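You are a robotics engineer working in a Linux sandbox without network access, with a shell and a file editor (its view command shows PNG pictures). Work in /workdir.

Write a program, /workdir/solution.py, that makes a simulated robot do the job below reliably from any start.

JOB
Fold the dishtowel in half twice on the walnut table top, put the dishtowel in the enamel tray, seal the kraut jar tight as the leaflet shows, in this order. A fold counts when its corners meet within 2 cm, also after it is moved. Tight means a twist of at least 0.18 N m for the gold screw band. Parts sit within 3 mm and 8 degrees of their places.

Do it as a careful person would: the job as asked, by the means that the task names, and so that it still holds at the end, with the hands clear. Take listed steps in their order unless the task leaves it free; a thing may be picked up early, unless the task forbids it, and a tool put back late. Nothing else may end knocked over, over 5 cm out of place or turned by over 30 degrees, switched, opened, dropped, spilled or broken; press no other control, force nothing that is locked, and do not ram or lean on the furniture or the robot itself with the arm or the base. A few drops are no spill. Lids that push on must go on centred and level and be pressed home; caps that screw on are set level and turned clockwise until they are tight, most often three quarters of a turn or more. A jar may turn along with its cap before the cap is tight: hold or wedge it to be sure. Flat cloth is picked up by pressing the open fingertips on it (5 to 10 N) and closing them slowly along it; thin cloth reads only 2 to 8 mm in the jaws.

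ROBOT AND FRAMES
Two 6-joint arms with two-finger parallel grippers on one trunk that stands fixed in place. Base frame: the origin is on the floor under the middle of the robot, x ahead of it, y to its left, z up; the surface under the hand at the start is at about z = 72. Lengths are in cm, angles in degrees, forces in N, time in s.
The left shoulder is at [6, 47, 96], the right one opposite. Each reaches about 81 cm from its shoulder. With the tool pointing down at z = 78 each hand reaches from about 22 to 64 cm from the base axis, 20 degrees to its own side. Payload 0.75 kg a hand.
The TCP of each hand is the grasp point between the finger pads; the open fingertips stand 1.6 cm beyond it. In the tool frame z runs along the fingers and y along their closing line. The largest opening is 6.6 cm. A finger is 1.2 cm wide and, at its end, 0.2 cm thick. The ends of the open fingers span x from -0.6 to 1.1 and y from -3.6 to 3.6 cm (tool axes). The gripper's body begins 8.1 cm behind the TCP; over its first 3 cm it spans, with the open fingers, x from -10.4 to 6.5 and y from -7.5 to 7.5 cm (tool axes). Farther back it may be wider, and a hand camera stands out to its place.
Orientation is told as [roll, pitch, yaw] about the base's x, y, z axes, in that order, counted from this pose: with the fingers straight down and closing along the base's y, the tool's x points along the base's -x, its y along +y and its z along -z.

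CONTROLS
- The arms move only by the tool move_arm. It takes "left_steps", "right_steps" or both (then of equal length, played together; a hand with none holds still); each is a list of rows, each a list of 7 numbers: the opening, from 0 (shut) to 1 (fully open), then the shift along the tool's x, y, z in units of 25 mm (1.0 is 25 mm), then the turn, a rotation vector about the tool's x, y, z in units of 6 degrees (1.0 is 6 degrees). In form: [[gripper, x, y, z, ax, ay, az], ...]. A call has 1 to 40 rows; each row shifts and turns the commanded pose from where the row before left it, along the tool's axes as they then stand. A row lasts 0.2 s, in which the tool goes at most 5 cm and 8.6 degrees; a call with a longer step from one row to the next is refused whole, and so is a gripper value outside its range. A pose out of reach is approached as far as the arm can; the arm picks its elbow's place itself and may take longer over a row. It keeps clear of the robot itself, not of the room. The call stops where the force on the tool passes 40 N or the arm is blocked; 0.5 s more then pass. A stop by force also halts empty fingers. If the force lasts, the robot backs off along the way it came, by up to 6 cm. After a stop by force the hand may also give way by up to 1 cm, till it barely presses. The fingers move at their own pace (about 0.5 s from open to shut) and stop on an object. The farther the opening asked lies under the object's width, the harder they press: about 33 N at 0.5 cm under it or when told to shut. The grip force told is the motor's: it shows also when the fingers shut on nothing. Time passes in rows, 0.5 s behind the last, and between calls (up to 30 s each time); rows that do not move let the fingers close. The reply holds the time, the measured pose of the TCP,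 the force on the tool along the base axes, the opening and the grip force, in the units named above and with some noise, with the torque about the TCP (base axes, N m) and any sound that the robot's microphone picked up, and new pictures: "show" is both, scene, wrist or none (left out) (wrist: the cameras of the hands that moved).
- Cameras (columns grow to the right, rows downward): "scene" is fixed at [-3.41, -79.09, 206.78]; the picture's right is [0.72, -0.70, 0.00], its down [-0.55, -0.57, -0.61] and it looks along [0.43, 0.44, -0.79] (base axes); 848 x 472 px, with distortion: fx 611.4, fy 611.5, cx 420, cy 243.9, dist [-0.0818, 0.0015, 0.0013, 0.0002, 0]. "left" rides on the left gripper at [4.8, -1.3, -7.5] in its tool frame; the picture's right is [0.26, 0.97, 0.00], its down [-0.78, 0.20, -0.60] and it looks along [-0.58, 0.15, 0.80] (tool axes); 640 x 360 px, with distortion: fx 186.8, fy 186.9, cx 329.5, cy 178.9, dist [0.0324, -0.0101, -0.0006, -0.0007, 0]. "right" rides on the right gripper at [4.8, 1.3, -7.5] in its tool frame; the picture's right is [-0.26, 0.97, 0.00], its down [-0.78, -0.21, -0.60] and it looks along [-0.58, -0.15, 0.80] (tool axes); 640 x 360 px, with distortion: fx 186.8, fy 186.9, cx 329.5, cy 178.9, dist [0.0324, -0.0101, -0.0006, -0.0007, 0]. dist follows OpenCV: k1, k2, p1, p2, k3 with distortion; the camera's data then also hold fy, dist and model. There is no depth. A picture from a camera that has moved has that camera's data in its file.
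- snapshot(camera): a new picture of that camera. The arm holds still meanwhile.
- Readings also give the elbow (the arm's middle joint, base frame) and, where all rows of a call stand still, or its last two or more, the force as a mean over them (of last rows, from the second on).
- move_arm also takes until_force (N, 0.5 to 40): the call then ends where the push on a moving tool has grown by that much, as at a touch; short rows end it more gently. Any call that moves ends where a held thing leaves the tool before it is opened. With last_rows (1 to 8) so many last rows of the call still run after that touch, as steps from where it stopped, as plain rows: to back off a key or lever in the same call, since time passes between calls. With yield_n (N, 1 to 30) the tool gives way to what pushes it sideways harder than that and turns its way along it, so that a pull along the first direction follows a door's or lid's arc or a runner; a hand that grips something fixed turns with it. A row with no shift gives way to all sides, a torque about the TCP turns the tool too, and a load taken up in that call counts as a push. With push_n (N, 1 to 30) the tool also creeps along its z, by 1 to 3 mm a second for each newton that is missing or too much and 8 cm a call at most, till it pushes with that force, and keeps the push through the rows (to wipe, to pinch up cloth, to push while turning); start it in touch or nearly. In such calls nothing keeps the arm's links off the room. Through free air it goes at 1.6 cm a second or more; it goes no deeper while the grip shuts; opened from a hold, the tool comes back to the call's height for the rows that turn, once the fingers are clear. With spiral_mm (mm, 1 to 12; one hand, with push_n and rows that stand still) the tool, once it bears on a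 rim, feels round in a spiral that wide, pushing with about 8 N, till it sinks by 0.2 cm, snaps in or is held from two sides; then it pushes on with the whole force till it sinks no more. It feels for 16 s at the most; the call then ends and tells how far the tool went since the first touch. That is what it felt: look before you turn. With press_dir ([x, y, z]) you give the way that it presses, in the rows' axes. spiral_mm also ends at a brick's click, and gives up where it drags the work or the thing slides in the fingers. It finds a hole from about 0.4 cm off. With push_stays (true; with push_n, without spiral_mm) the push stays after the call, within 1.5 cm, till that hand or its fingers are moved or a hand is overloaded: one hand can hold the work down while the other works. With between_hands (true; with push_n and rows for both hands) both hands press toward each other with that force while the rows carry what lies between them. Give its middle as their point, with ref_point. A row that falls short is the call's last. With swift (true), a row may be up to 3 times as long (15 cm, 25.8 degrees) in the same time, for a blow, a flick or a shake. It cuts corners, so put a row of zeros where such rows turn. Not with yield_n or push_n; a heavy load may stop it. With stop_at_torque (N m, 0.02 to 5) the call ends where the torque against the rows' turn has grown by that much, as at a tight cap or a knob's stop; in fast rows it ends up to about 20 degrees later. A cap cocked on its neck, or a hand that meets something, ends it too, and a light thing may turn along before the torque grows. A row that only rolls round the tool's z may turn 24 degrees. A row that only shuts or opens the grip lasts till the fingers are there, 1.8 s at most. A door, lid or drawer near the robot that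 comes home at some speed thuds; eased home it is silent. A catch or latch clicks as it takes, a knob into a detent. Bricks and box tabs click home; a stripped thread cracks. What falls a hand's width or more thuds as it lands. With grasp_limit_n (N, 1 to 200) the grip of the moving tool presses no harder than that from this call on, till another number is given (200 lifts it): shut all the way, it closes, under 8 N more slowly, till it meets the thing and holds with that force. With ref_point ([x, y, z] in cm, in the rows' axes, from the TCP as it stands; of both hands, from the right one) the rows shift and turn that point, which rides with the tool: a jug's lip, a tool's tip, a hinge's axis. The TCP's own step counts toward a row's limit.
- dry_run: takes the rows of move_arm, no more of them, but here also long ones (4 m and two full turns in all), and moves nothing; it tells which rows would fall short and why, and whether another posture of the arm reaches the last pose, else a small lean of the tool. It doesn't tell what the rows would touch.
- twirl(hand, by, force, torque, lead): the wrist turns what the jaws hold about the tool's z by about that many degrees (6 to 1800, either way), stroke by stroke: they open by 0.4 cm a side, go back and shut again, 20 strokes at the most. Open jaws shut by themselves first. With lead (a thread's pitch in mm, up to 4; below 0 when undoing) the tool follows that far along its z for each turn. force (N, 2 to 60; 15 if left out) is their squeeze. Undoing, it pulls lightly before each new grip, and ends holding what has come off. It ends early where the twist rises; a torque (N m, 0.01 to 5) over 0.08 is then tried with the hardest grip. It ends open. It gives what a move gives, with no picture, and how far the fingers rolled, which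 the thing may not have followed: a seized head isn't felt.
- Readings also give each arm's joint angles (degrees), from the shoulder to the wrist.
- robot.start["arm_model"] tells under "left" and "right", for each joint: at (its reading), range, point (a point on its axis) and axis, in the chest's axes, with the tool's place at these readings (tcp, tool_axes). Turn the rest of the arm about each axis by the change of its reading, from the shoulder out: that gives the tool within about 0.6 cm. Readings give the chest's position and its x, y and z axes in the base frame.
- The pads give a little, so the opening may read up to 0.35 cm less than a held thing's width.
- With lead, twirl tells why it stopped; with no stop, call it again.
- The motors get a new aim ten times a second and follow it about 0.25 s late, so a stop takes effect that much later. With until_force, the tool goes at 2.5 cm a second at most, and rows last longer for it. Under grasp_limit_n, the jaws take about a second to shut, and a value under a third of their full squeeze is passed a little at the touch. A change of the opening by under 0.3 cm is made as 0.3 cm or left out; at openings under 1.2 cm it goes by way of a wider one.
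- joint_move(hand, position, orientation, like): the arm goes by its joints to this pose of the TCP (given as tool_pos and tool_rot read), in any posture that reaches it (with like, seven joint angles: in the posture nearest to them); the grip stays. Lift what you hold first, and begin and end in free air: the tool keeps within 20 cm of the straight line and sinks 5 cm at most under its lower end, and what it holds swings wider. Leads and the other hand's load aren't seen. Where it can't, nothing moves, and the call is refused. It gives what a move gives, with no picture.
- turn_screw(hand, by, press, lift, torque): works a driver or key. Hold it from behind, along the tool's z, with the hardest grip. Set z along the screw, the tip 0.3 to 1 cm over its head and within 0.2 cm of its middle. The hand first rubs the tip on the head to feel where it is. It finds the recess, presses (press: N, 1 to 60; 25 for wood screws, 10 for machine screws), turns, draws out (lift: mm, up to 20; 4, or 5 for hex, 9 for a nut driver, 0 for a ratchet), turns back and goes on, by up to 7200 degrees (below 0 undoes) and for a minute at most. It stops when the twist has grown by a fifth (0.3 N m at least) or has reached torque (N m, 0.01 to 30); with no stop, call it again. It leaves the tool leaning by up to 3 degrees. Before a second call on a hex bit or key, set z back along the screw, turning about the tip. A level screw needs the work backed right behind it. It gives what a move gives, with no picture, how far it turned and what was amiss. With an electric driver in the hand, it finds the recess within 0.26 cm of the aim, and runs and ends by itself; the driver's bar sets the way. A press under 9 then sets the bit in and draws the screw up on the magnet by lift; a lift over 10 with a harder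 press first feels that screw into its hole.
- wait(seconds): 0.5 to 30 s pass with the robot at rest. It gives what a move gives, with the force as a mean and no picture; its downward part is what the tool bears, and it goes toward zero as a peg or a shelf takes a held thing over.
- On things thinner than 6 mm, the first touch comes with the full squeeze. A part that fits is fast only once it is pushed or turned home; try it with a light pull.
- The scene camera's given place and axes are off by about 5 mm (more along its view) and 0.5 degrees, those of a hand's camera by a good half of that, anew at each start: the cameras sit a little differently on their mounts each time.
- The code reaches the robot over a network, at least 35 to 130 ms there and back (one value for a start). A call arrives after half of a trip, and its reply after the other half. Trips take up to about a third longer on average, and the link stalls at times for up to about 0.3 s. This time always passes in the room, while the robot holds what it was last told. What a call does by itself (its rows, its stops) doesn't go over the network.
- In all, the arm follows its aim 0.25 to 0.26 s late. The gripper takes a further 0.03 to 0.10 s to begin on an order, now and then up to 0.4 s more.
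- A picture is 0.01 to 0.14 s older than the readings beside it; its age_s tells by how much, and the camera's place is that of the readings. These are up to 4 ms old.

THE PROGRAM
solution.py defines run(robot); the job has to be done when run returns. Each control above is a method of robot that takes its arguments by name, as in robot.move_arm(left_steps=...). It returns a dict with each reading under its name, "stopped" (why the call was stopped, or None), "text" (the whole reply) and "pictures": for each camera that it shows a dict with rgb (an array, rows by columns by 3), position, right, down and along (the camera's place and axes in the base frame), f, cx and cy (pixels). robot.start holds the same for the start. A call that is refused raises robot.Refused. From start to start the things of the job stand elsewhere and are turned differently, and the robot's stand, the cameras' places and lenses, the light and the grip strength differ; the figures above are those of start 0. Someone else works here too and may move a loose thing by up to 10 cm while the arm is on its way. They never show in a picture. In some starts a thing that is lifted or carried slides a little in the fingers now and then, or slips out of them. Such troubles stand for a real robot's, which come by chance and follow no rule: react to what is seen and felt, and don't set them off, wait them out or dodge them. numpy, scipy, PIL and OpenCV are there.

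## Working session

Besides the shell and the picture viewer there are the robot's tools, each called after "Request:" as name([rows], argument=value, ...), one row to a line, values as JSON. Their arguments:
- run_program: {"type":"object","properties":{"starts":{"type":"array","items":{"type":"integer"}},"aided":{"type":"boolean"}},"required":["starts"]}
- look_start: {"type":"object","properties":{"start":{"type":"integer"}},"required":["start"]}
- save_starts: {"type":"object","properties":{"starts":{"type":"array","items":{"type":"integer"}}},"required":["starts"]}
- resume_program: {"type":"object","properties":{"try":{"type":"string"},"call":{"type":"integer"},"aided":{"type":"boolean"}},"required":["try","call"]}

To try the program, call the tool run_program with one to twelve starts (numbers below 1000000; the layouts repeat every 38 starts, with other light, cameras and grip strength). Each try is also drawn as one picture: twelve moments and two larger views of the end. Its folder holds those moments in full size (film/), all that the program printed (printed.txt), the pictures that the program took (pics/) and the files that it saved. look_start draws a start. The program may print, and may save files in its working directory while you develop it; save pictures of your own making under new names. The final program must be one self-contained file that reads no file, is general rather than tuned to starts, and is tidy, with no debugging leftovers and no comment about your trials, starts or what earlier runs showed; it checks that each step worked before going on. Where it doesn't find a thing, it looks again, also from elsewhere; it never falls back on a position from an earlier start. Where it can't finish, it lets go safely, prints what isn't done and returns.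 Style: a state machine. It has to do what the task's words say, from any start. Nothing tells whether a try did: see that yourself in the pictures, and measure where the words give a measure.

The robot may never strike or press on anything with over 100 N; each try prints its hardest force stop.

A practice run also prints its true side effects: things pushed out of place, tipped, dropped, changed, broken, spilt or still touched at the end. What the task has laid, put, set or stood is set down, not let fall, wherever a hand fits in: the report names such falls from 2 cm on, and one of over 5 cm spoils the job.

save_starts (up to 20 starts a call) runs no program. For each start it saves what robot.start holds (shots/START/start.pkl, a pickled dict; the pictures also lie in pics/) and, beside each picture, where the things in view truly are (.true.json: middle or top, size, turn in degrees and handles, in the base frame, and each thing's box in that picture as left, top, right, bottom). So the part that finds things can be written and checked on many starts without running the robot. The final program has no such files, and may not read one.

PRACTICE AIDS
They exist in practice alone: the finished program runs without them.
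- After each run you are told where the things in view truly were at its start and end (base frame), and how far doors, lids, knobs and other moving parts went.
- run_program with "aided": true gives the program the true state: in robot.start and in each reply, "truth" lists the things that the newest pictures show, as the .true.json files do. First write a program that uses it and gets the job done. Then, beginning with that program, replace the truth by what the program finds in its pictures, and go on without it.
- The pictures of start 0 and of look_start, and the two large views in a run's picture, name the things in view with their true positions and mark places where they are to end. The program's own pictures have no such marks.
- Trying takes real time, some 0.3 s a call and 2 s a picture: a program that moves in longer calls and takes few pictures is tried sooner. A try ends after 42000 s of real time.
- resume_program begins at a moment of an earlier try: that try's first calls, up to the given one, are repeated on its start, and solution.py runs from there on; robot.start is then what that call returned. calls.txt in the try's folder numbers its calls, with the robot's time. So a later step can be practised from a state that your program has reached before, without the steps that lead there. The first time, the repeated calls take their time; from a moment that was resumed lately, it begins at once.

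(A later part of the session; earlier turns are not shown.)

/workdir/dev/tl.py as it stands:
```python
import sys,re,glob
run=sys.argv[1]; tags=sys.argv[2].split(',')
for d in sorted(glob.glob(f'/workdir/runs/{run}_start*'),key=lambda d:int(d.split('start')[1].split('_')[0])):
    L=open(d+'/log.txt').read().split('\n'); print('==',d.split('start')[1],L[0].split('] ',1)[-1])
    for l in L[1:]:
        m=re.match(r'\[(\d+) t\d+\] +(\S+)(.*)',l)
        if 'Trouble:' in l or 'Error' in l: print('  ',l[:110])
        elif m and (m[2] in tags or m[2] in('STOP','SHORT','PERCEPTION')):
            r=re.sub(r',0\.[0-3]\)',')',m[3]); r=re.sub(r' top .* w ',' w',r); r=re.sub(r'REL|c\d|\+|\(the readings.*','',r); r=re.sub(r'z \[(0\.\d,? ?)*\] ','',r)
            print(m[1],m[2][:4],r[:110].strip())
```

Request:
run_program(starts=[0,1,3,7,11,2,4,5,8,14,44], aided=true)

```text
start 0: the program ran to its end; ended at 800 s after 402 calls; force stops 1, the hardest at 62 N; side effects: kraut bung is still touched; picture: runs/035_start0/film.png
truly, at the start (base frame, cm): dishtowel middle [50.9, -5.1, 72.1], its own corners [[35.7, 15.8, 72.1], [35.7, -24.4, 72.1], [65.5, -25.4, 72.1], [65.4, 14.9, 72.1]], 100% lying open; walnut table top top [64.0, -3.0, 72.0], turned -90.0 degrees; enamel tray top [62.4, -41.7, 72.4], turned -114.0 degrees; kraut jar middle [67.7, 20.4, 77.7], turned 87.0 degrees; stoneware pickle weight middle [48.4, 36.5, 73.0], turned -60.0 degrees; orange jar gasket middle [68.4, 36.6, 74.4], turned -96.0 degrees; white airlock lid middle [50.7, 22.9, 73.0], turned -70.0 degrees; black rubber bung middle [50.1, 29.0, 72.9], turned 98.0 degrees; clear airlock chamber middle [40.1, 34.4, 74.5], turned 155.0 degrees; green airlock bell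 middle [57.9, 23.4, 73.5], turned -62.0 degrees; gold screw band middle [53.5, 51.2, 72.9], turned 62.0 degrees; red airlock cap middle [41.9, 31.6, 72.8], turned -80.0 degrees
truly, at the end (base frame, cm): dishtowel middle [64.8, -43.3, 72.9], its own corners [[52.6, -40.3, 72.6], [53.6, -41.2, 72.8], [53.5, -41.2, 73.0], [53.7, -41.3, 72.5]], 27% lying open; walnut table top top [64.0, -3.0, 72.0], turned -90.0 degrees; enamel tray top [62.4, -41.7, 72.4], turned -114.0 degrees; kraut jar middle [43.0, 15.4, 78.1], turned 71.0 degrees; stoneware pickle weight middle [43.5, 15.6, 82.6], turned -76.0 degrees; white airlock lid middle [43.6, 15.6, 84.4], turned -78.0 degrees; black rubber bung middle [43.8, 15.6, 85.7], turned 103.0 degrees; clear airlock chamber middle [40.1, 34.4, 74.5], turned 155.0 degrees; green airlock bell middle [57.9, 23.4, 73.5], turned -62.0 degrees; gold screw band middle [43.6, 15.6, 83.7], turned -59.0 degrees; red airlock cap middle [41.9, 31.6, 72.8], turned -80.0 degrees; airlock parts board middle [62.5, 37.3, 73.5], turned -96.0 degrees; kraut jar leaflet middle [85.0, 5.3, 85.3], turned -86.0 degrees
jar: a move was cut short: stopped in row 14 (left hand): the held thing left the tool; the commanded pose is now the measured one
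insert: the bung does not go in
insert: the bung does not go in
insert: the bung does not go in
insert: the bung does not go in
insert: the bung does not go in
insert: the bung does not go in
e readings are from after the stop); the commanded pose is now the measured one

start 1: the program ran to its end; ended at 780 s after 387 calls; force stops 0; side effects: none; picture: runs/035_start1/film.png
truly, at the start (base frame, cm): dishtowel middle [50.9, -5.1, 72.1], its own corners [[35.7, 15.8, 72.1], [35.7, -24.4, 72.1], [65.5, -25.4, 72.1], [65.4, 14.9, 72.1]], 100% lying open; walnut table top top [64.0, -3.0, 72.0], turned -90.0 degrees; enamel tray top [59.1, -40.7, 72.4], turned -93.0 degrees; kraut jar middle [65.4, 22.3, 77.7], turned 76.0 degrees; stoneware pickle weight middle [49.2, 18.4, 73.0], turned -146.0 degrees; orange jar gasket middle [73.1, 33.7, 74.4], turned -105.0 degrees; white airlock lid middle [41.8, 34.9, 73.0], turned 100.0 degrees; black rubber bung middle [59.5, 29.5, 72.9], turned -139.0 degrees; clear airlock chamber middle [34.9, 13.8, 73.7], turned -112.0 degrees; green airlock bell middle [53.3, 38.0, 73.5], turned -29.0 degrees; gold screw band middle [36.8, 20.1, 72.9], turned -94.0 degrees; red airlock cap middle [34.3, 30.8, 72.8], turned -14.0 degrees; airlock parts board middle [67.3, 35.2, 73.5], turned -105.0 degrees
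truly, at the end (base frame, cm): dishtowel middle [55.6, -41.9, 72.9], its own corners [[49.5, -31.3, 72.7], [49.6, -31.9, 72.8], [49.5, -32.0, 73.0], [49.8, -32.4, 72.5]], 26% lying open; walnut table top top [64.0, -3.0, 72.0], turned -90.0 degrees; enamel tray top [59.1, -40.7, 72.4], turned -93.0 degrees; kraut jar middle [36.7, 6.9, 77.7], turned 65.0 degrees; stoneware pickle weight middle [36.7, 7.0, 82.2], turned -169.0 degrees; orange jar gasket middle [36.7, 6.9, 83.4], turned -126.0 degrees; white airlock lid middle [36.7, 6.9, 84.1], turned 54.0 degrees; black rubber bung middle [35.3, 17.8, 72.9], turned 148.0 degrees; clear airlock chamber middle [49.6, 43.4, 73.6], turned 86.0 degrees; green airlock bell middle [53.3, 38.0, 73.5], turned -29.0 degrees; gold screw band middle [36.7, 6.9, 83.3], turned 178.0 degrees; red airlock cap middle [37.4, 26.7, 72.8], turned -12.0 degrees; airlock parts board middle [67.3, 35.3, 73.5], turned -105.0 degrees
insert: the band does not go in
insert: the bung does not go in
insert: the bung does not go in
insert: the bung does not go in
insert: the bung does not go in
insert: the bung does not go in
insert: the bung does not go in
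Not done: seal the jar

start 3: the program ran to its end; ended at 573 s after 312 calls; force stops 1, the hardest at 57 N; side effects: none; picture: runs/035_start3/film.png
truly, at the start (base frame, cm): dishtowel middle [45.9, -0.1, 72.1], its own corners [[30.7, 20.8, 72.1], [30.7, -19.4, 72.1], [60.5, -20.4, 72.1], [60.4, 19.9, 72.1]], 100% lying open; walnut table top top [59.0, 2.0, 72.0], turned -90.0 degrees; enamel tray top [50.7, -34.0, 72.4], turned -96.0 degrees; kraut jar middle [51.0, 30.5, 77.7], turned 166.0 degrees; stoneware pickle weight middle [61.9, 26.5, 73.0], turned 3.0 degrees; orange jar gasket middle [57.7, 45.5, 74.4], turned -96.0 degrees; white airlock lid middle [37.8, 30.6, 73.0], turned 128.0 degrees; black rubber bung middle [65.6, 43.7, 72.9], turned 84.0 degrees; clear airlock chamber middle [51.9, 51.9, 74.5], turned 129.0 degrees; green airlock bell middle [69.7, 31.0, 73.5], turned -70.0 degrees; gold screw band middle [33.9, 46.8, 72.9], turned -153.0 degrees; red airlock cap middle [29.0, 31.0, 72.8], turned -39.0 degrees; airlock parts board middle [51.7, 46.2, 73.5], turned -96.0 degrees; enamel tray middle [50.7, -34.0, 73.2], turned -96.0 degrees
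truly, at the end (base frame, cm): dishtowel middle [46.6, -36.3, 73.0], its own corners [[40.1, -26.0, 72.7], [40.1, -26.8, 72.9], [40.0, -27.2, 73.2], [40.5, -26.9, 72.5]], 24% lying open; enamel tray top [50.7, -34.0, 72.4], turned -96.0 degrees; kraut jar middle [44.0, 24.9, 77.7], turned 175.0 degrees; stoneware pickle weight middle [44.1, 24.9, 82.2], turned -53.0 degrees; white airlock lid middle [44.0, 24.9, 84.1], turned 121.0 degrees; black rubber bung middle [65.6, 43.7, 72.9], turned 84.0 degrees; clear airlock chamber middle [51.9, 51.9, 74.5], turned 129.0 degrees; green airlock bell middle [69.7, 31.0, 73.5], turned -70.0 degrees; gold screw band middle [44.0, 24.9, 83.3], turned 99.0 degrees; red airlock cap middle [29.0, 31.0, 72.8], turned -39.0 degrees; airlock parts board middle [51.7, 46.2, 73.5], turned -96.0 degrees; kraut jar leaflet middle [77.6, 4.2, 85.3], turned -92.0 degrees; enamel tray middle [50.7, -34.0, 73.2], turned -96.0 degrees
screw: the fingers have slid on the band
screw: the fingers have slid on the band
screw: the fingers have slid on the band
screw: the fingers have slid on the band
screw: the fingers have slid on the band
screw: the fingers have slid on the band
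Not done: seal the jar

start 7: the program ran to its end; ended at 575 s after 312 calls; force stops 1, the hardest at 50 N; side effects: none; picture: runs/035_start7/film.png
truly, at the start (base frame, cm): dishtowel middle [43.4, 0.2, 72.1], its own corners [[28.6, 21.4, 72.1], [27.9, -18.8, 72.1], [57.6, -20.4, 72.1], [58.2, 19.9, 72.1]], 100% lying open; walnut table top top [59.0, 2.0, 72.0], turned -90.0 degrees; enamel tray top [50.2, -39.2, 72.4], turned -117.0 degrees; kraut jar middle [49.4, 30.0, 77.7], turned -2.0 degrees; stoneware pickle weight middle [69.2, 40.2, 73.0], turned -7.0 degrees; orange jar gasket middle [56.4, 45.1, 74.4], turned -78.0 degrees; white airlock lid middle [38.8, 27.2, 73.0], turned -108.0 degrees; black rubber bung middle [53.3, 35.7, 73.1], turned 38.0 degrees; clear airlock chamber middle [31.0, 42.7, 74.5], turned 58.0 degrees; green airlock bell middle [27.3, 33.3, 73.5], turned 139.0 degrees; gold screw band middle [28.1, 26.1, 72.9], turned -152.0 degrees; red airlock cap middle [67.7, 29.9, 72.8], turned 64.0 degrees; airlock parts board middle [50.5, 43.9, 73.5], turned -78.0 degrees; enamel tray middle [50.2, -39.2, 73.2], turned -117.0 degrees
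truly, at the end (base frame, cm): dishtowel middle [51.9, -40.9, 72.8], its own corners [[39.6, -38.8, 72.6], [40.4, -39.5, 72.8], [40.2, -39.4, 73.0], [40.7, -39.4, 72.5]], 27% lying open; walnut table top top [59.0, 2.0, 72.0], turned -90.0 degrees; enamel tray top [50.2, -39.2, 72.4], turned -117.0 degrees; kraut jar middle [38.5, 24.1, 77.7], turned 12.0 degrees; stoneware pickle weight middle [38.5, 24.1, 82.2], turned -178.0 degrees; white airlock lid middle [38.5, 24.1, 84.1], turned -92.0 degrees; black rubber bung middle [53.3, 35.7, 73.1], turned 38.0 degrees; clear airlock chamber middle [31.0, 42.7, 74.5], turned 58.0 degrees; green airlock bell middle [27.3, 33.3, 73.5], turned 139.0 degrees; gold screw band middle [38.5, 24.1, 83.3], turned 163.0 degrees; red airlock cap middle [67.7, 29.9, 72.8], turned 64.0 degrees; airlock parts board middle [50.5, 43.9, 73.5], turned -78.0 degrees; kraut jar leaflet middle [78.2, 2.7, 85.3], turned -82.0 degrees; enamel tray middle [50.2, -39.2, 73.2], turned -117.0 degrees
screw: the fingers have slid on the band
screw: the fingers have slid on the band
screw: the fingers have slid on the band
screw: the fingers have slid on the band
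screw: the fingers have slid on the band
screw: the fingers have slid on the band
Not done: seal the jar

start 11: the program ran to its end; ended at 1086 s after 562 calls; force stops 0; side effects: none; picture: runs/035_start11/film.png
truly, at the start (base frame, cm): dishtowel middle [40.9, -5.1, 72.1], its own corners [[25.7, 15.8, 72.1], [25.7, -24.4, 72.1], [55.5, -25.4, 72.1], [55.4, 14.9, 72.1]], 100% lying open; walnut table top top [54.0, -3.0, 72.0], turned -90.0 degrees; enamel tray top [53.4, -42.0, 72.4], turned -64.0 degrees; kraut jar middle [50.2, 23.0, 77.7], turned -82.0 degrees; stoneware pickle weight middle [34.5, 34.6, 73.0], turned -134.0 degrees; orange jar gasket middle [59.2, 39.2, 74.4], turned -124.0 degrees; white airlock lid middle [30.5, 24.7, 73.0], turned 24.0 degrees; black rubber bung middle [32.7, 16.5, 72.9], turned 171.0 degrees; clear airlock chamber middle [44.3, 17.7, 73.6], turned 1.0 degrees; green airlock bell middle [60.6, 24.2, 73.5], turned -45.0 degrees; gold screw band middle [36.4, 43.7, 72.9], turned 162.0 degrees; red airlock cap middle [37.3, 21.2, 72.8], turned 2.0 degrees; kraut jar leaflet middle [74.2, -0.6, 85.3], turned -94.0 degrees; airlock parts board middle [54.3, 42.5, 73.5], turned -124.0 degrees
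truly, at the end (base frame, cm): dishtowel middle [51.1, -43.9, 72.8], its own corners [[40.6, -36.5, 72.6], [41.1, -38.6, 72.8], [41.2, -38.5, 73.0], [41.4, -37.7, 72.5]], 27% lying open; walnut table top top [54.0, -3.0, 72.0], turned -90.0 degrees; enamel tray top [53.4, -42.0, 72.4], turned -64.0 degrees; kraut jar middle [35.2, 7.7, 77.7], turned 175.0 degrees; stoneware pickle weight middle [35.2, 7.7, 82.2], turned 101.0 degrees; orange jar gasket middle [39.4, 16.1, 72.2], turned 146.0 degrees; white airlock lid middle [35.2, 7.7, 84.0], turned -80.0 degrees; black rubber bung middle [35.2, 7.7, 85.1], turned -116.0 degrees; clear airlock chamber middle [35.1, 7.9, 86.8], turned 124.0 degrees; gold screw band middle [35.2, 7.7, 83.2], turned -138.0 degrees; red airlock cap middle [35.0, 8.2, 89.6], turned -92.0 degrees; kraut jar leaflet middle [74.2, -0.6, 85.3], turned -94.0 degrees; enamel tray middle [53.4, -42.0, 73.2], turned -64.0 degrees
fetch: a move was cut short: stopped in row 19 (left hand): the held thing left the tool; the commanded pose is now the measured one
line_up: the gasket has slipped out
screw: the fingers have slid on the band
insert: the bung does not go in
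finish: the jar does not keep its place
fetch: the chamber is no longer there
finish: the jar does not keep its place
line_up: the jar does not keep its place
line_up: the jar does not keep its place
fetch: there is no way to look at [ 70. -15.  74.]
fetch: there is no way to look at [ 70. -15.  74.]
fetch: there is no way to look at [ 70. -15.  74.]
Not done: seal the jar

start 2: the program ran to its end; ended at 124 s after 46 calls; force stops 0; side effects: none; picture: runs/035_start2/film.png
truly, at the start (base frame, cm): dishtowel middle [43.9, -9.4, 72.1], its own corners [[29.8, 12.3, 72.1], [27.8, -27.9, 72.1], [57.4, -30.4, 72.1], [59.4, 9.8, 72.1]], 100% lying open; walnut table top top [59.0, -8.0, 72.0], turned -90.0 degrees; enamel tray top [50.6, -46.4, 72.4], turned -73.0 degrees; kraut jar middle [61.9, 19.6, 77.7], turned -152.0 degrees; stoneware pickle weight middle [36.6, 20.6, 73.0], turned -141.0 degrees; orange jar gasket middle [62.1, 35.1, 74.4], turned -114.0 degrees; white airlock lid middle [34.6, 28.0, 73.0], turned 180.0 degrees; black rubber bung middle [44.6, 16.0, 72.9], turned -178.0 degrees; clear airlock chamber middle [61.9, 41.9, 74.5], turned 108.0 degrees; green airlock bell middle [39.9, 37.5, 73.5], turned 55.0 degrees; gold screw band middle [45.7, 24.5, 72.9], turned -113.0 degrees; red airlock cap middle [29.9, 17.8, 72.8], turned -28.0 degrees; airlock parts board middle [56.7, 37.5, 73.5], turned -114.0 degrees
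truly, at the end (base frame, cm): dishtowel middle [48.9, -48.6, 72.9], its own corners [[39.7, -40.4, 72.6], [40.2, -41.0, 72.8], [40.4, -40.8, 72.9], [40.4, -41.6, 72.5]], 26% lying open; walnut table top top [59.0, -8.0, 72.0], turned -90.0 degrees; enamel tray top [50.6, -46.4, 72.4], turned -73.0 degrees; kraut jar middle [61.9, 19.6, 77.7], turned -152.0 degrees; stoneware pickle weight middle [36.6, 20.6, 73.0], turned -141.0 degrees; orange jar gasket middle [62.1, 35.1, 74.4], turned -114.0 degrees; white airlock lid middle [34.6, 28.0, 73.0], turned 180.0 degrees; black rubber bung middle [44.6, 16.0, 72.9], turned -178.0 degrees; clear airlock chamber middle [61.9, 41.9, 74.5], turned 108.0 degrees; green airlock bell middle [39.9, 37.5, 73.5], turned 55.0 degrees; gold screw band middle [45.7, 24.5, 72.9], turned -113.0 degrees; red airlock cap middle [29.9, 17.8, 72.8], turned -28.0 degrees; enamel tray middle [50.6, -46.4, 73.2], turned -73.0 degrees; airlock parts board middle [56.7, 37.5, 73.5], turned -114.0 degrees
Not done: seal the jar

start 4: the program ran to its end; ended at 122 s after 44 calls; force stops 0; side effects: none; picture: runs/035_start4/film.png
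truly, at the start (base frame, cm): dishtowel middle [45.9, -0.1, 72.1], its own corners [[30.7, 20.8, 72.1], [30.7, -19.4, 72.1], [60.5, -20.4, 72.1], [60.4, 19.9, 72.1]], 100% lying open; walnut table top top [59.0, 2.0, 72.0], turned -90.0 degrees; enamel tray top [53.2, -38.2, 72.4], turned -89.0 degrees; kraut jar middle [56.6, 25.5, 77.7], turned -81.0 degrees; stoneware pickle weight middle [52.5, 33.8, 73.0], turned -3.0 degrees; orange jar gasket middle [54.8, 43.5, 74.4], turned -103.0 degrees; white airlock lid middle [45.5, 31.3, 73.0], turned -146.0 degrees; black rubber bung middle [62.1, 48.4, 72.9], turned -80.0 degrees; clear airlock chamber middle [25.9, 31.7, 74.5], turned 35.0 degrees; green airlock bell middle [66.7, 26.1, 73.5], turned 24.0 degrees; gold screw band middle [35.3, 25.6, 72.9], turned -27.0 degrees; red airlock cap middle [34.6, 40.8, 72.8], turned 49.0 degrees; airlock parts board middle [49.0, 44.8, 73.5], turned -103.0 degrees
truly, at the end (base frame, cm): dishtowel middle [50.1, -38.8, 72.8], its own corners [[43.3, -28.3, 72.6], [42.8, -29.4, 72.9], [43.1, -29.7, 73.0], [43.6, -29.5, 72.5]], 27% lying open; walnut table top top [59.0, 2.0, 72.0], turned -90.0 degrees; enamel tray top [53.2, -38.2, 72.4], turned -89.0 degrees; kraut jar middle [56.6, 25.5, 77.7], turned -81.0 degrees; stoneware pickle weight middle [52.5, 33.8, 73.0], turned -3.0 degrees; orange jar gasket middle [54.8, 43.5, 74.4], turned -103.0 degrees; white airlock lid middle [45.5, 31.3, 73.0], turned -146.0 degrees; black rubber bung middle [62.1, 48.4, 72.9], turned -80.0 degrees; clear airlock chamber middle [25.9, 31.7, 74.5], turned 35.0 degrees; green airlock bell middle [66.7, 26.1, 73.5], turned 24.0 degrees; gold screw band middle [35.3, 25.6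, 72.9], turned -27.0 degrees; red airlock cap middle [34.6, 40.8, 72.8], turned 49.0 degrees; enamel tray middle [53.2, -38.2, 73.2], turned -89.0 degrees; airlock parts board middle [49.0, 44.8, 73.5], turned -103.0 degrees
Not done: seal the jar

start 5: the program ran to its end; ended at 129 s after 50 calls; force stops 1, the hardest at 44 N; side effects: none; picture: runs/035_start5/film.png
truly, at the start (base frame, cm): dishtowel middle [44.2, -0.2, 72.1], its own corners [[28.0, 20.0, 72.1], [29.8, -20.1, 72.1], [59.5, -19.8, 72.1], [57.7, 20.4, 72.1]], 100% lying open; walnut table top top [59.0, 2.0, 72.0], turned -90.0 degrees; kraut jar middle [52.9, 33.0, 77.7], turned -90.0 degrees; stoneware pickle weight middle [45.3, 54.7, 73.0], turned -55.0 degrees; orange jar gasket middle [56.5, 43.0, 74.4], turned -90.0 degrees; white airlock lid middle [66.5, 47.4, 73.0], turned -114.0 degrees; black rubber bung middle [51.9, 49.0, 72.9], turned -23.0 degrees; clear airlock chamber middle [37.5, 26.7, 74.5], turned 41.0 degrees; green airlock bell middle [72.1, 30.7, 73.5], turned 37.0 degrees; gold screw band middle [28.6, 36.0, 72.9], turned 167.0 degrees; red airlock cap middle [40.9, 24.5, 72.8], turned 122.0 degrees; airlock parts board middle [50.5, 43.0, 73.5], turned -90.0 degrees; kraut jar leaflet middle [75.6, -0.2, 85.3], turned -83.0 degrees
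truly, at the end (base frame, cm): dishtowel middle [53.2, -38.3, 72.8], its own corners [[46.5, -26.7, 72.5], [48.9, -28.6, 72.9], [49.2, -28.6, 73.6], [46.4, -28.1, 72.5]], 29% lying open; walnut table top top [59.0, 2.0, 72.0], turned -90.0 degrees; enamel tray top [56.0, -38.0, 72.4], turned -94.0 degrees; kraut jar middle [52.9, 33.0, 77.7], turned -90.0 degrees; stoneware pickle weight middle [45.3, 54.7, 73.0], turned -55.0 degrees; orange jar gasket middle [56.5, 43.0, 74.4], turned -90.0 degrees; white airlock lid middle [66.5, 47.4, 73.0], turned -114.0 degrees; black rubber bung middle [51.9, 49.0, 72.9], turned -23.0 degrees; clear airlock chamber middle [37.5, 26.7, 74.5], turned 41.0 degrees; green airlock bell middle [72.1, 30.7, 73.5], turned 37.0 degrees; gold screw band middle [28.6, 36.0, 72.9], turned 167.0 degrees; red airlock cap middle [40.9, 24.5, 72.8], turned 122.0 degrees; airlock parts board middle [50.5, 43.0, 73.5], turned -90.0 degrees; enamel tray middle [56.0, -38.0, 73.2], turned -94.0 degrees
Not done: seal the jar

start 8: the program ran to its end; ended at 134 s after 50 calls; force stops 1, the hardest at 40 N; side effects: none; picture: runs/035_start8/film.png
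truly, at the start (base frame, cm): dishtowel middle [49.3, -11.0, 72.1], its own corners [[34.2, 10.0, 72.1], [34.0, -30.2, 72.1], [63.7, -31.4, 72.1], [63.9, 8.9, 72.1]], 100% lying open; walnut table top top [59.0, -8.0, 72.0], turned -90.0 degrees; enamel tray top [54.5, -47.2, 72.4], turned -83.0 degrees; kraut jar middle [61.6, 20.3, 77.7], turned -163.0 degrees; stoneware pickle weight middle [46.2, 12.3, 73.0], turned 179.0 degrees; orange jar gasket middle [55.8, 32.6, 74.4], turned -105.0 degrees; white airlock lid middle [42.7, 21.4, 73.0], turned 8.0 degrees; black rubber bung middle [63.4, 37.8, 72.9], turned -95.0 degrees; clear airlock chamber middle [50.7, 22.5, 74.5], turned -55.0 degrees; green airlock bell middle [37.1, 28.3, 73.5], turned 4.0 degrees; gold screw band middle [31.1, 16.8, 72.9], turned 168.0 degrees; red airlock cap middle [28.7, 33.8, 72.8], turned 116.0 degrees; airlock parts board middle [50.0, 34.1, 73.5], turned -105.0 degrees
truly, at the end (base frame, cm): dishtowel middle [49.3, -48.8, 72.8], its own corners [[41.9, -38.3, 72.6], [42.4, -39.9, 72.8], [42.7, -39.7, 72.9], [42.1, -39.6, 72.5]], 26% lying open; walnut table top top [59.0, -8.0, 72.0], turned -90.0 degrees; enamel tray top [54.5, -47.2, 72.4], turned -83.0 degrees; kraut jar middle [61.6, 20.3, 77.7], turned -163.0 degrees; stoneware pickle weight middle [46.2, 12.3, 73.0], turned 179.0 degrees; white airlock lid middle [42.7, 21.4, 73.0], turned 8.0 degrees; black rubber bung middle [63.4, 37.8, 72.9], turned -95.0 degrees; clear airlock chamber middle [50.7, 22.5, 74.5], turned -55.0 degrees; green airlock bell middle [37.1, 28.3, 73.5], turned 4.0 degrees; gold screw band middle [31.1, 16.8, 72.9], turned 168.0 degrees; red airlock cap middle [28.7, 33.8, 72.8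], turned 116.0 degrees; airlock parts board middle [50.0, 34.1, 73.5], turned -105.0 degrees; enamel tray middle [54.5, -47.2, 73.2], turned -83.0 degrees
Not done: seal the jar

start 14: the program ran to its end; ended at 118 s after 46 calls; force stops 0; side effects: none; picture: runs/035_start14/film.png
truly, at the start (base frame, cm): dishtowel middle [47.4, -1.5, 72.1], its own corners [[32.1, 19.4, 72.1], [32.1, -20.8, 72.1], [61.8, -21.8, 72.1], [61.8, 18.4, 72.1]], 100% lying open; walnut table top top [59.0, 2.0, 72.0], turned -90.0 degrees; enamel tray top [54.0, -38.2, 72.4], turned -117.0 degrees; kraut jar middle [50.1, 29.1, 77.7], turned -71.0 degrees; stoneware pickle weight middle [67.7, 33.8, 73.0], turned -110.0 degrees; orange jar gasket middle [56.5, 43.0, 74.4], turned -90.0 degrees; white airlock lid middle [60.8, 32.5, 73.0], turned 98.0 degrees; black rubber bung middle [62.9, 40.4, 72.9], turned -159.0 degrees; clear airlock chamber middle [26.3, 29.6, 74.5], turned 118.0 degrees; green airlock bell middle [36.7, 33.7, 73.5], turned 156.0 degrees; gold screw band middle [55.5, 55.7, 72.9], turned -122.0 degrees; red airlock cap middle [37.7, 24.5, 72.8], turned -49.0 degrees; airlock parts board middle [50.5, 43.0, 73.5], turned -90.0 degrees
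truly, at the end (base frame, cm): dishtowel middle [55.4, -40.3, 73.0], its own corners [[43.4, -38.0, 72.6], [44.1, -38.3, 72.8], [44.0, -38.3, 73.0], [44.4, -38.7, 72.5]], 26% lying open; walnut table top top [59.0, 2.0, 72.0], turned -90.0 degrees; enamel tray top [54.0, -38.2, 72.4], turned -117.0 degrees; kraut jar middle [50.1, 29.1, 77.7], turned -71.0 degrees; stoneware pickle weight middle [67.7, 33.8, 73.0], turned -110.0 degrees; orange jar gasket middle [56.5, 43.0, 74.4], turned -90.0 degrees; white airlock lid middle [60.8, 32.5, 73.0], turned 98.0 degrees; black rubber bung middle [62.9, 40.4, 72.9], turned -159.0 degrees; clear airlock chamber middle [26.3, 29.6, 74.5], turned 118.0 degrees; green airlock bell middle [36.7, 33.7, 73.5], turned 156.0 degrees; gold screw band middle [55.5, 55.7, 72.9], turned -122.0 degrees; red airlock cap middle [37.7, 24.5, 72.8], turned -49.0 degrees; airlock parts board middle [50.5, 43.0, 73.5], turned -90.0 degrees; enamel tray middle [54.0, -38.2, 73.2], turned -117.0 degrees
Not done: seal the jar

start 44: the program ran to its end; ended at 115 s after 44 calls; force stops 0; side effects: none; picture: runs/035_start44/film.png
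truly, at the start (base frame, cm): dishtowel middle [46.9, -5.9, 72.1], its own corners [[30.7, 14.3, 72.1], [32.5, -25.8, 72.1], [62.2, -25.5, 72.1], [60.4, 14.7, 72.1]], 100% lying open; walnut table top top [59.0, -3.0, 72.0], turned -90.0 degrees; enamel tray top [43.9, -43.5, 72.4], turned -79.0 degrees; kraut jar middle [60.2, 21.4, 77.7], turned -77.0 degrees; stoneware pickle weight middle [38.5, 21.4, 73.0], turned -180.0 degrees; orange jar gasket middle [55.9, 38.3, 74.4], turned -87.0 degrees; white airlock lid middle [48.9, 20.6, 73.0], turned -34.0 degrees; black rubber bung middle [44.9, 28.9, 72.9], turned 150.0 degrees; clear airlock chamber middle [33.4, 28.0, 74.5], turned -161.0 degrees; green airlock bell middle [51.1, 46.1, 73.5], turned 124.0 degrees; gold screw band middle [31.7, 35.8, 72.9], turned 151.0 degrees; red airlock cap middle [64.4, 34.2, 72.8], turned 137.0 degrees; airlock parts board middle [49.9, 38.0, 73.5], turned -87.0 degrees
truly, at the end (base frame, cm): dishtowel middle [42.3, -44.4, 72.9], its own corners [[33.7, -35.3, 72.7], [33.5, -36.6, 72.9], [34.1, -36.7, 73.0], [34.5, -36.3, 72.5]], 27% lying open; walnut table top top [59.0, -3.0, 72.0], turned -90.0 degrees; enamel tray top [43.9, -43.5, 72.4], turned -79.0 degrees; kraut jar middle [60.2, 21.4, 77.7], turned -77.0 degrees; stoneware pickle weight middle [38.5, 21.4, 73.0], turned -180.0 degrees; orange jar gasket middle [55.9, 38.3, 74.4], turned -87.0 degrees; white airlock lid middle [48.9, 20.6, 73.0], turned -34.0 degrees; black rubber bung middle [44.9, 28.9, 72.9], turned 150.0 degrees; clear airlock chamber middle [33.4, 28.0, 74.5], turned -161.0 degrees; green airlock bell middle [51.1, 46.1, 73.5], turned 124.0 degrees; gold screw band middle [31.7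, 35.8, 72.9], turned 151.0 degrees; red airlock cap middle [64.4, 34.2, 72.8], turned 137.0 degrees; enamel tray middle [43.9, -43.5, 73.2], turned -79.0 degrees; airlock parts board middle [49.9, 38.0, 73.5], turned -87.0 degrees
Not done: seal the jar
```

```bash
cd /workdir
python3 dev/tl.py 035 flat,laid,roll,corner,slid,gripped,landed,packet,taken,tray,hanging,over 2>&1 | grep -v -E "^[0-9]{3} " | awk '/^==/{p=($2==5||$2==11||$2==8||$2==3||$2==4)} p' | cut -c1-130 | head -120
```

```text
== 3 STATE cached
11 flat err [ 0.07 -0.16] -1.1 40.2 29.8
20 laid [1.7 0.8] (20.9,6.4) (19.2,6.1) (-20.2,6.3) (-19.4,6.5)
22 roll 34
26 corn [-1.5  4.7]
26 slid [1.7 0.7] (21.2,6.1) (19.5,5.8) (-19.4,6.6,0.8) (-18.7,6.7,0.6)
29 grip [1.7 0.7] (21.2,6.0) (19.5,5.8) (-19.6,6.4,1.3) (-18.9,6.6,1.3)
35 land (0.7,0.1) (-0.7,-0.1) (-3.1,-2.0) (-0.3,-0.9) max 6.4 z [0.1, 0.1, 4.8, 2.0] w0.26
37 pack (0.8,0.1) (-0.8,-0.1) (0.4,-0.3) (0.3,-0.1) max 1.6 z [0.2, 0.1, 1.1, 0.7] w6.59
40 pack (0.7,0.1) (-0.7,-0.1) (0.4,-0.2) (0.3,-0.1) max 1.5 z [0.2, 0.1, 1.1, 0.8] w6.59
48 take (0.8,0.1) (-0.8,-0.1) (-0.5,0.2) (-0.0,0.0) max 1.6 w0.43
48 tray 84 32 -1 42
49 hang (0.7,0.2) (-0.7,-0.2) (-0.5,0.2) (-0.1,0.1) max 1.4 w0.42
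50 over (0.5,0.2) (-0.5,-0.2) (-0.8,0.3) (-0.4,0.1) max 1.4 z [0.7, 0.5, 1.1, 0.9] w0.4
53 pack (0.4,0.2) (-0.4,-0.2) (-0.8,0.2) (-0.4,0.2) max 1.3 z [0.7, 0.5, 1.2, 0.9] w6.59
63 grip 5.02
83 grip 0.88
97 grip 0.86
== 4 STATE cached
4 flat err [ 0.34 -0.35] -1.0 40.2 29.8
12 laid [2.2 0.5] (21.1,6.8) (18.9,6.9) (-19.6,6.7) (-19.1,6.7)
14 roll 46
18 corn [-1.3  4.7]
18 slid [2.3 0.6] (21.5,6.4) (19.2,6.5) (-19.2,6.7,0.5) (-18.6,6.8,0.5)
21 grip [2.  0.6] (21.3,6.5) (19.3,6.5) (-19.3,6.5,0.9) (-18.8,6.7,1.2)
27 land (0.8,0.1) (-0.8,-0.1) (-2.3,-0.9) (-0.3,-0.6) max 5.0 z [0.1, 0.1, 3.9, 2.6] w0.25
29 pack (0.8,0.1) (-0.8,-0.1) (0.2,-0.2) (0.1,0.1) max 1.6 w6.59
32 pack (0.8,0.1) (-0.8,-0.1) (0.2,-0.1) (0.1,0.2) max 1.6 w6.59
38 take (0.8,0.0) (-0.8,-0.0) (-0.7,0.2) (-0.2,0.5) max 1.6 w0.42
38 tray 90 31 3 42
39 hang (0.8,0.1) (-0.8,-0.1) (-0.6,0.3) (-0.3,0.5) max 1.5 w0.4
40 over (0.6,0.1) (-0.6,-0.1) (-0.9,0.4) (-0.6,0.7) max 1.6 z [0.6, 0.5, 1.0, 0.9] w0.4
43 pack (0.6,0.2) (-0.6,-0.1) (-0.8,0.4) (-0.5,0.7) max 1.5 z [0.6, 0.5, 1.0, 0.9] w6.59
== 5 STATE cached
4 flat err [-0.13 -0.59] -1.4 40.2 29.8
12 laid [2.3 1.4] (21.4,6.2) (19.1,6.4) (-19.6,5.8) (-18.5,6.6)
14 STOP stopped in row 2 (right hand): the force on the tool passed its limit at 44 N
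14 roll 46
18 corn [-0.9  6.2]
20 corn [-0.9  6.1]
22 corn [-1.1  4.6]
22 slid [2.4 1. ] (21.8,6.0) (19.4,6.2) (-18.5,6.9) (-17.6,7.4)
25 grip [2.3 1.1] (21.9,5.8) (19.6,6.1) (-19.0,6.5,0.6) (-18.1,7.0,1.0)
31 land (1.0,-0.1) (-1.0,0.1) (-2.9,-3.7) (-0.7,-2.2) max 6.2 z [0.1, 0.1, 3.3, 1.4] w0.34
33 pack (1.0,-0.0) (-1.0,0.0) (0.1,-2.6) (-0.2,-2.1) max 3.1 z [0.1, 0.1, 1.3, 0.5] w6.56
36 pack (1.0,0.1) (-1.0,-0.1) (0.5,-2.6) (-0.0,-2.2) max 3.1 z [0.1, 0.1, 1.2, 0.5] w6.56
44 take (1.0,-0.0) (-1.0,0.0) (-0.4,-2.7) (-0.3,-2.3) max 3.2 z [0.1, 0.1, 1.2, 0.5] w1.0
44 tray 86 32 2 42
45 hang (1.0,-0.0) (-1.0,0.0) (-0.7,-2.8) (-0.7,-2.6) max 3.3 w0.98
46 over (0.8,-0.0) (-0.8,0.0) (-1.1,-2.8) (-1.1,-2.6) max 3.5 z [0.5, 0.5, 1.5, 0.9] w0.96
49 pack (0.7,-0.0) (-0.7,0.0) (-1.0,-2.8) (-1.0,-2.5) max 3.5 z [0.5, 0.5, 1.6, 0.9] w6.6
== 8 STATE cached
7 flat err [ 0.84 -0.12] -0.8 40.2 29.8
16 laid [1.9 1.4] (20.8,7.5) (18.9,7.4) (-20.3,6.5) (-19.2,7.3)
18 roll 46
22 corn [-1.3  5. ]
22 slid [1.9 1. ] (21.2,7.1) (19.3,7.0) (-19.2,7.3) (-18.3,7.8)
25 grip [1.9 1. ] (21.1,8.3) (19.2,8.2) (-19.5,6.9,1.1) (-18.7,7.4,0.9)
31 land (0.8,0.0) (-0.8,-0.0) (-0.2,-0.8) (-0.2,-0.7) max 2.6 z [0.1, 0.1, 2.3, 1.0] w0.26
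33 pack (0.9,0.0) (-0.9,-0.0) (0.1,-0.7) (-0.2,-0.2) max 1.7 w6.56
36 pack (0.9,0.1) (-0.9,-0.1) (0.2,-0.6) (-0.2,-0.2) max 1.7 w6.56
42 STOP stopped in row 5 (right hand): the force on the tool passed its limit at 40 N
44 take (0.9,-0.0) (-0.9,0.0) (-0.6,-0.7) (-0.7,-0.3) max 1.7 w0.99
44 tray 96 32 1 42
45 hang (0.9,-0.0) (-0.9,0.0) (-0.7,-0.6) (-0.8,-0.3) max 1.7 w0.95
46 over (0.7,0.0) (-0.7,-0.0) (-0.9,-0.6) (-1.0,-0.3) max 1.8 w0.94
49 pack (0.7,0.0) (-0.7,-0.0) (-0.8,-0.6) (-1.0,-0.3) max 1.7 w6.58
== 11 STATE cached
19 grip 1.66
28 flat err [ 0.29 -0.37] -0.1 40.2 29.8
35 laid [1.8 0.9] (21.2,6.3) (19.4,6.0) (-19.6,6.6) (-18.9,7.1)
37 roll 46
41 corn [-0.8  4.9]
41 slid [1.8 0.8] (21.5,6.0) (19.7,5.7) (-19.2,6.8,0.6) (-18.5,7.1,0.5)
44 grip [1.7 0.6] (21.5,6.0) (19.8,5.7) (-19.1,6.7,1.6) (-18.6,7.1,1.5)
50 land (0.8,0.2) (-0.8,-0.2) (-0.8,-0.5) (-0.8,-0.2) max 3.0 z [0.1, 0.1, 2.6, 1.8] w0.24
52 pack (0.8,0.2) (-0.8,-0.2) (-0.1,-0.3) (-0.2,0.0) max 1.6 w6.6
55 pack (0.8,0.2) (-0.8,-0.2) (-0.0,-0.3) (-0.2,0.1) max 1.6 w6.6
61 take (0.7,0.1) (-0.7,-0.1) (-1.4,0.3) (-1.3,0.6) max 2.2 w0.43
61 tray 116 31 5 42
62 hang (0.7,0.1) (-0.7,-0.1) (-1.4,0.5) (-1.4,0.7) max 2.2 w0.36
63 over (0.7,0.0) (-0.7,-0.0) (-1.4,0.6) (-1.4,0.7) max 2.3 z [0.6, 0.5, 1.0, 0.8] w0.36
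66 pack (0.7,0.1) (-0.7,-0.1) (-1.3,0.4) (-1.4,0.6) max 2.2 z [0.6, 0.5, 1.0, 0.8] w6.58
74 grip 4.99
91 grip 0.89
```

```bash
cd /workdir; sed -n '/STATE place_jar/,$p' runs/035_start1/log.txt | cut -c1-170 | head -150
```

```text
(no output)
```

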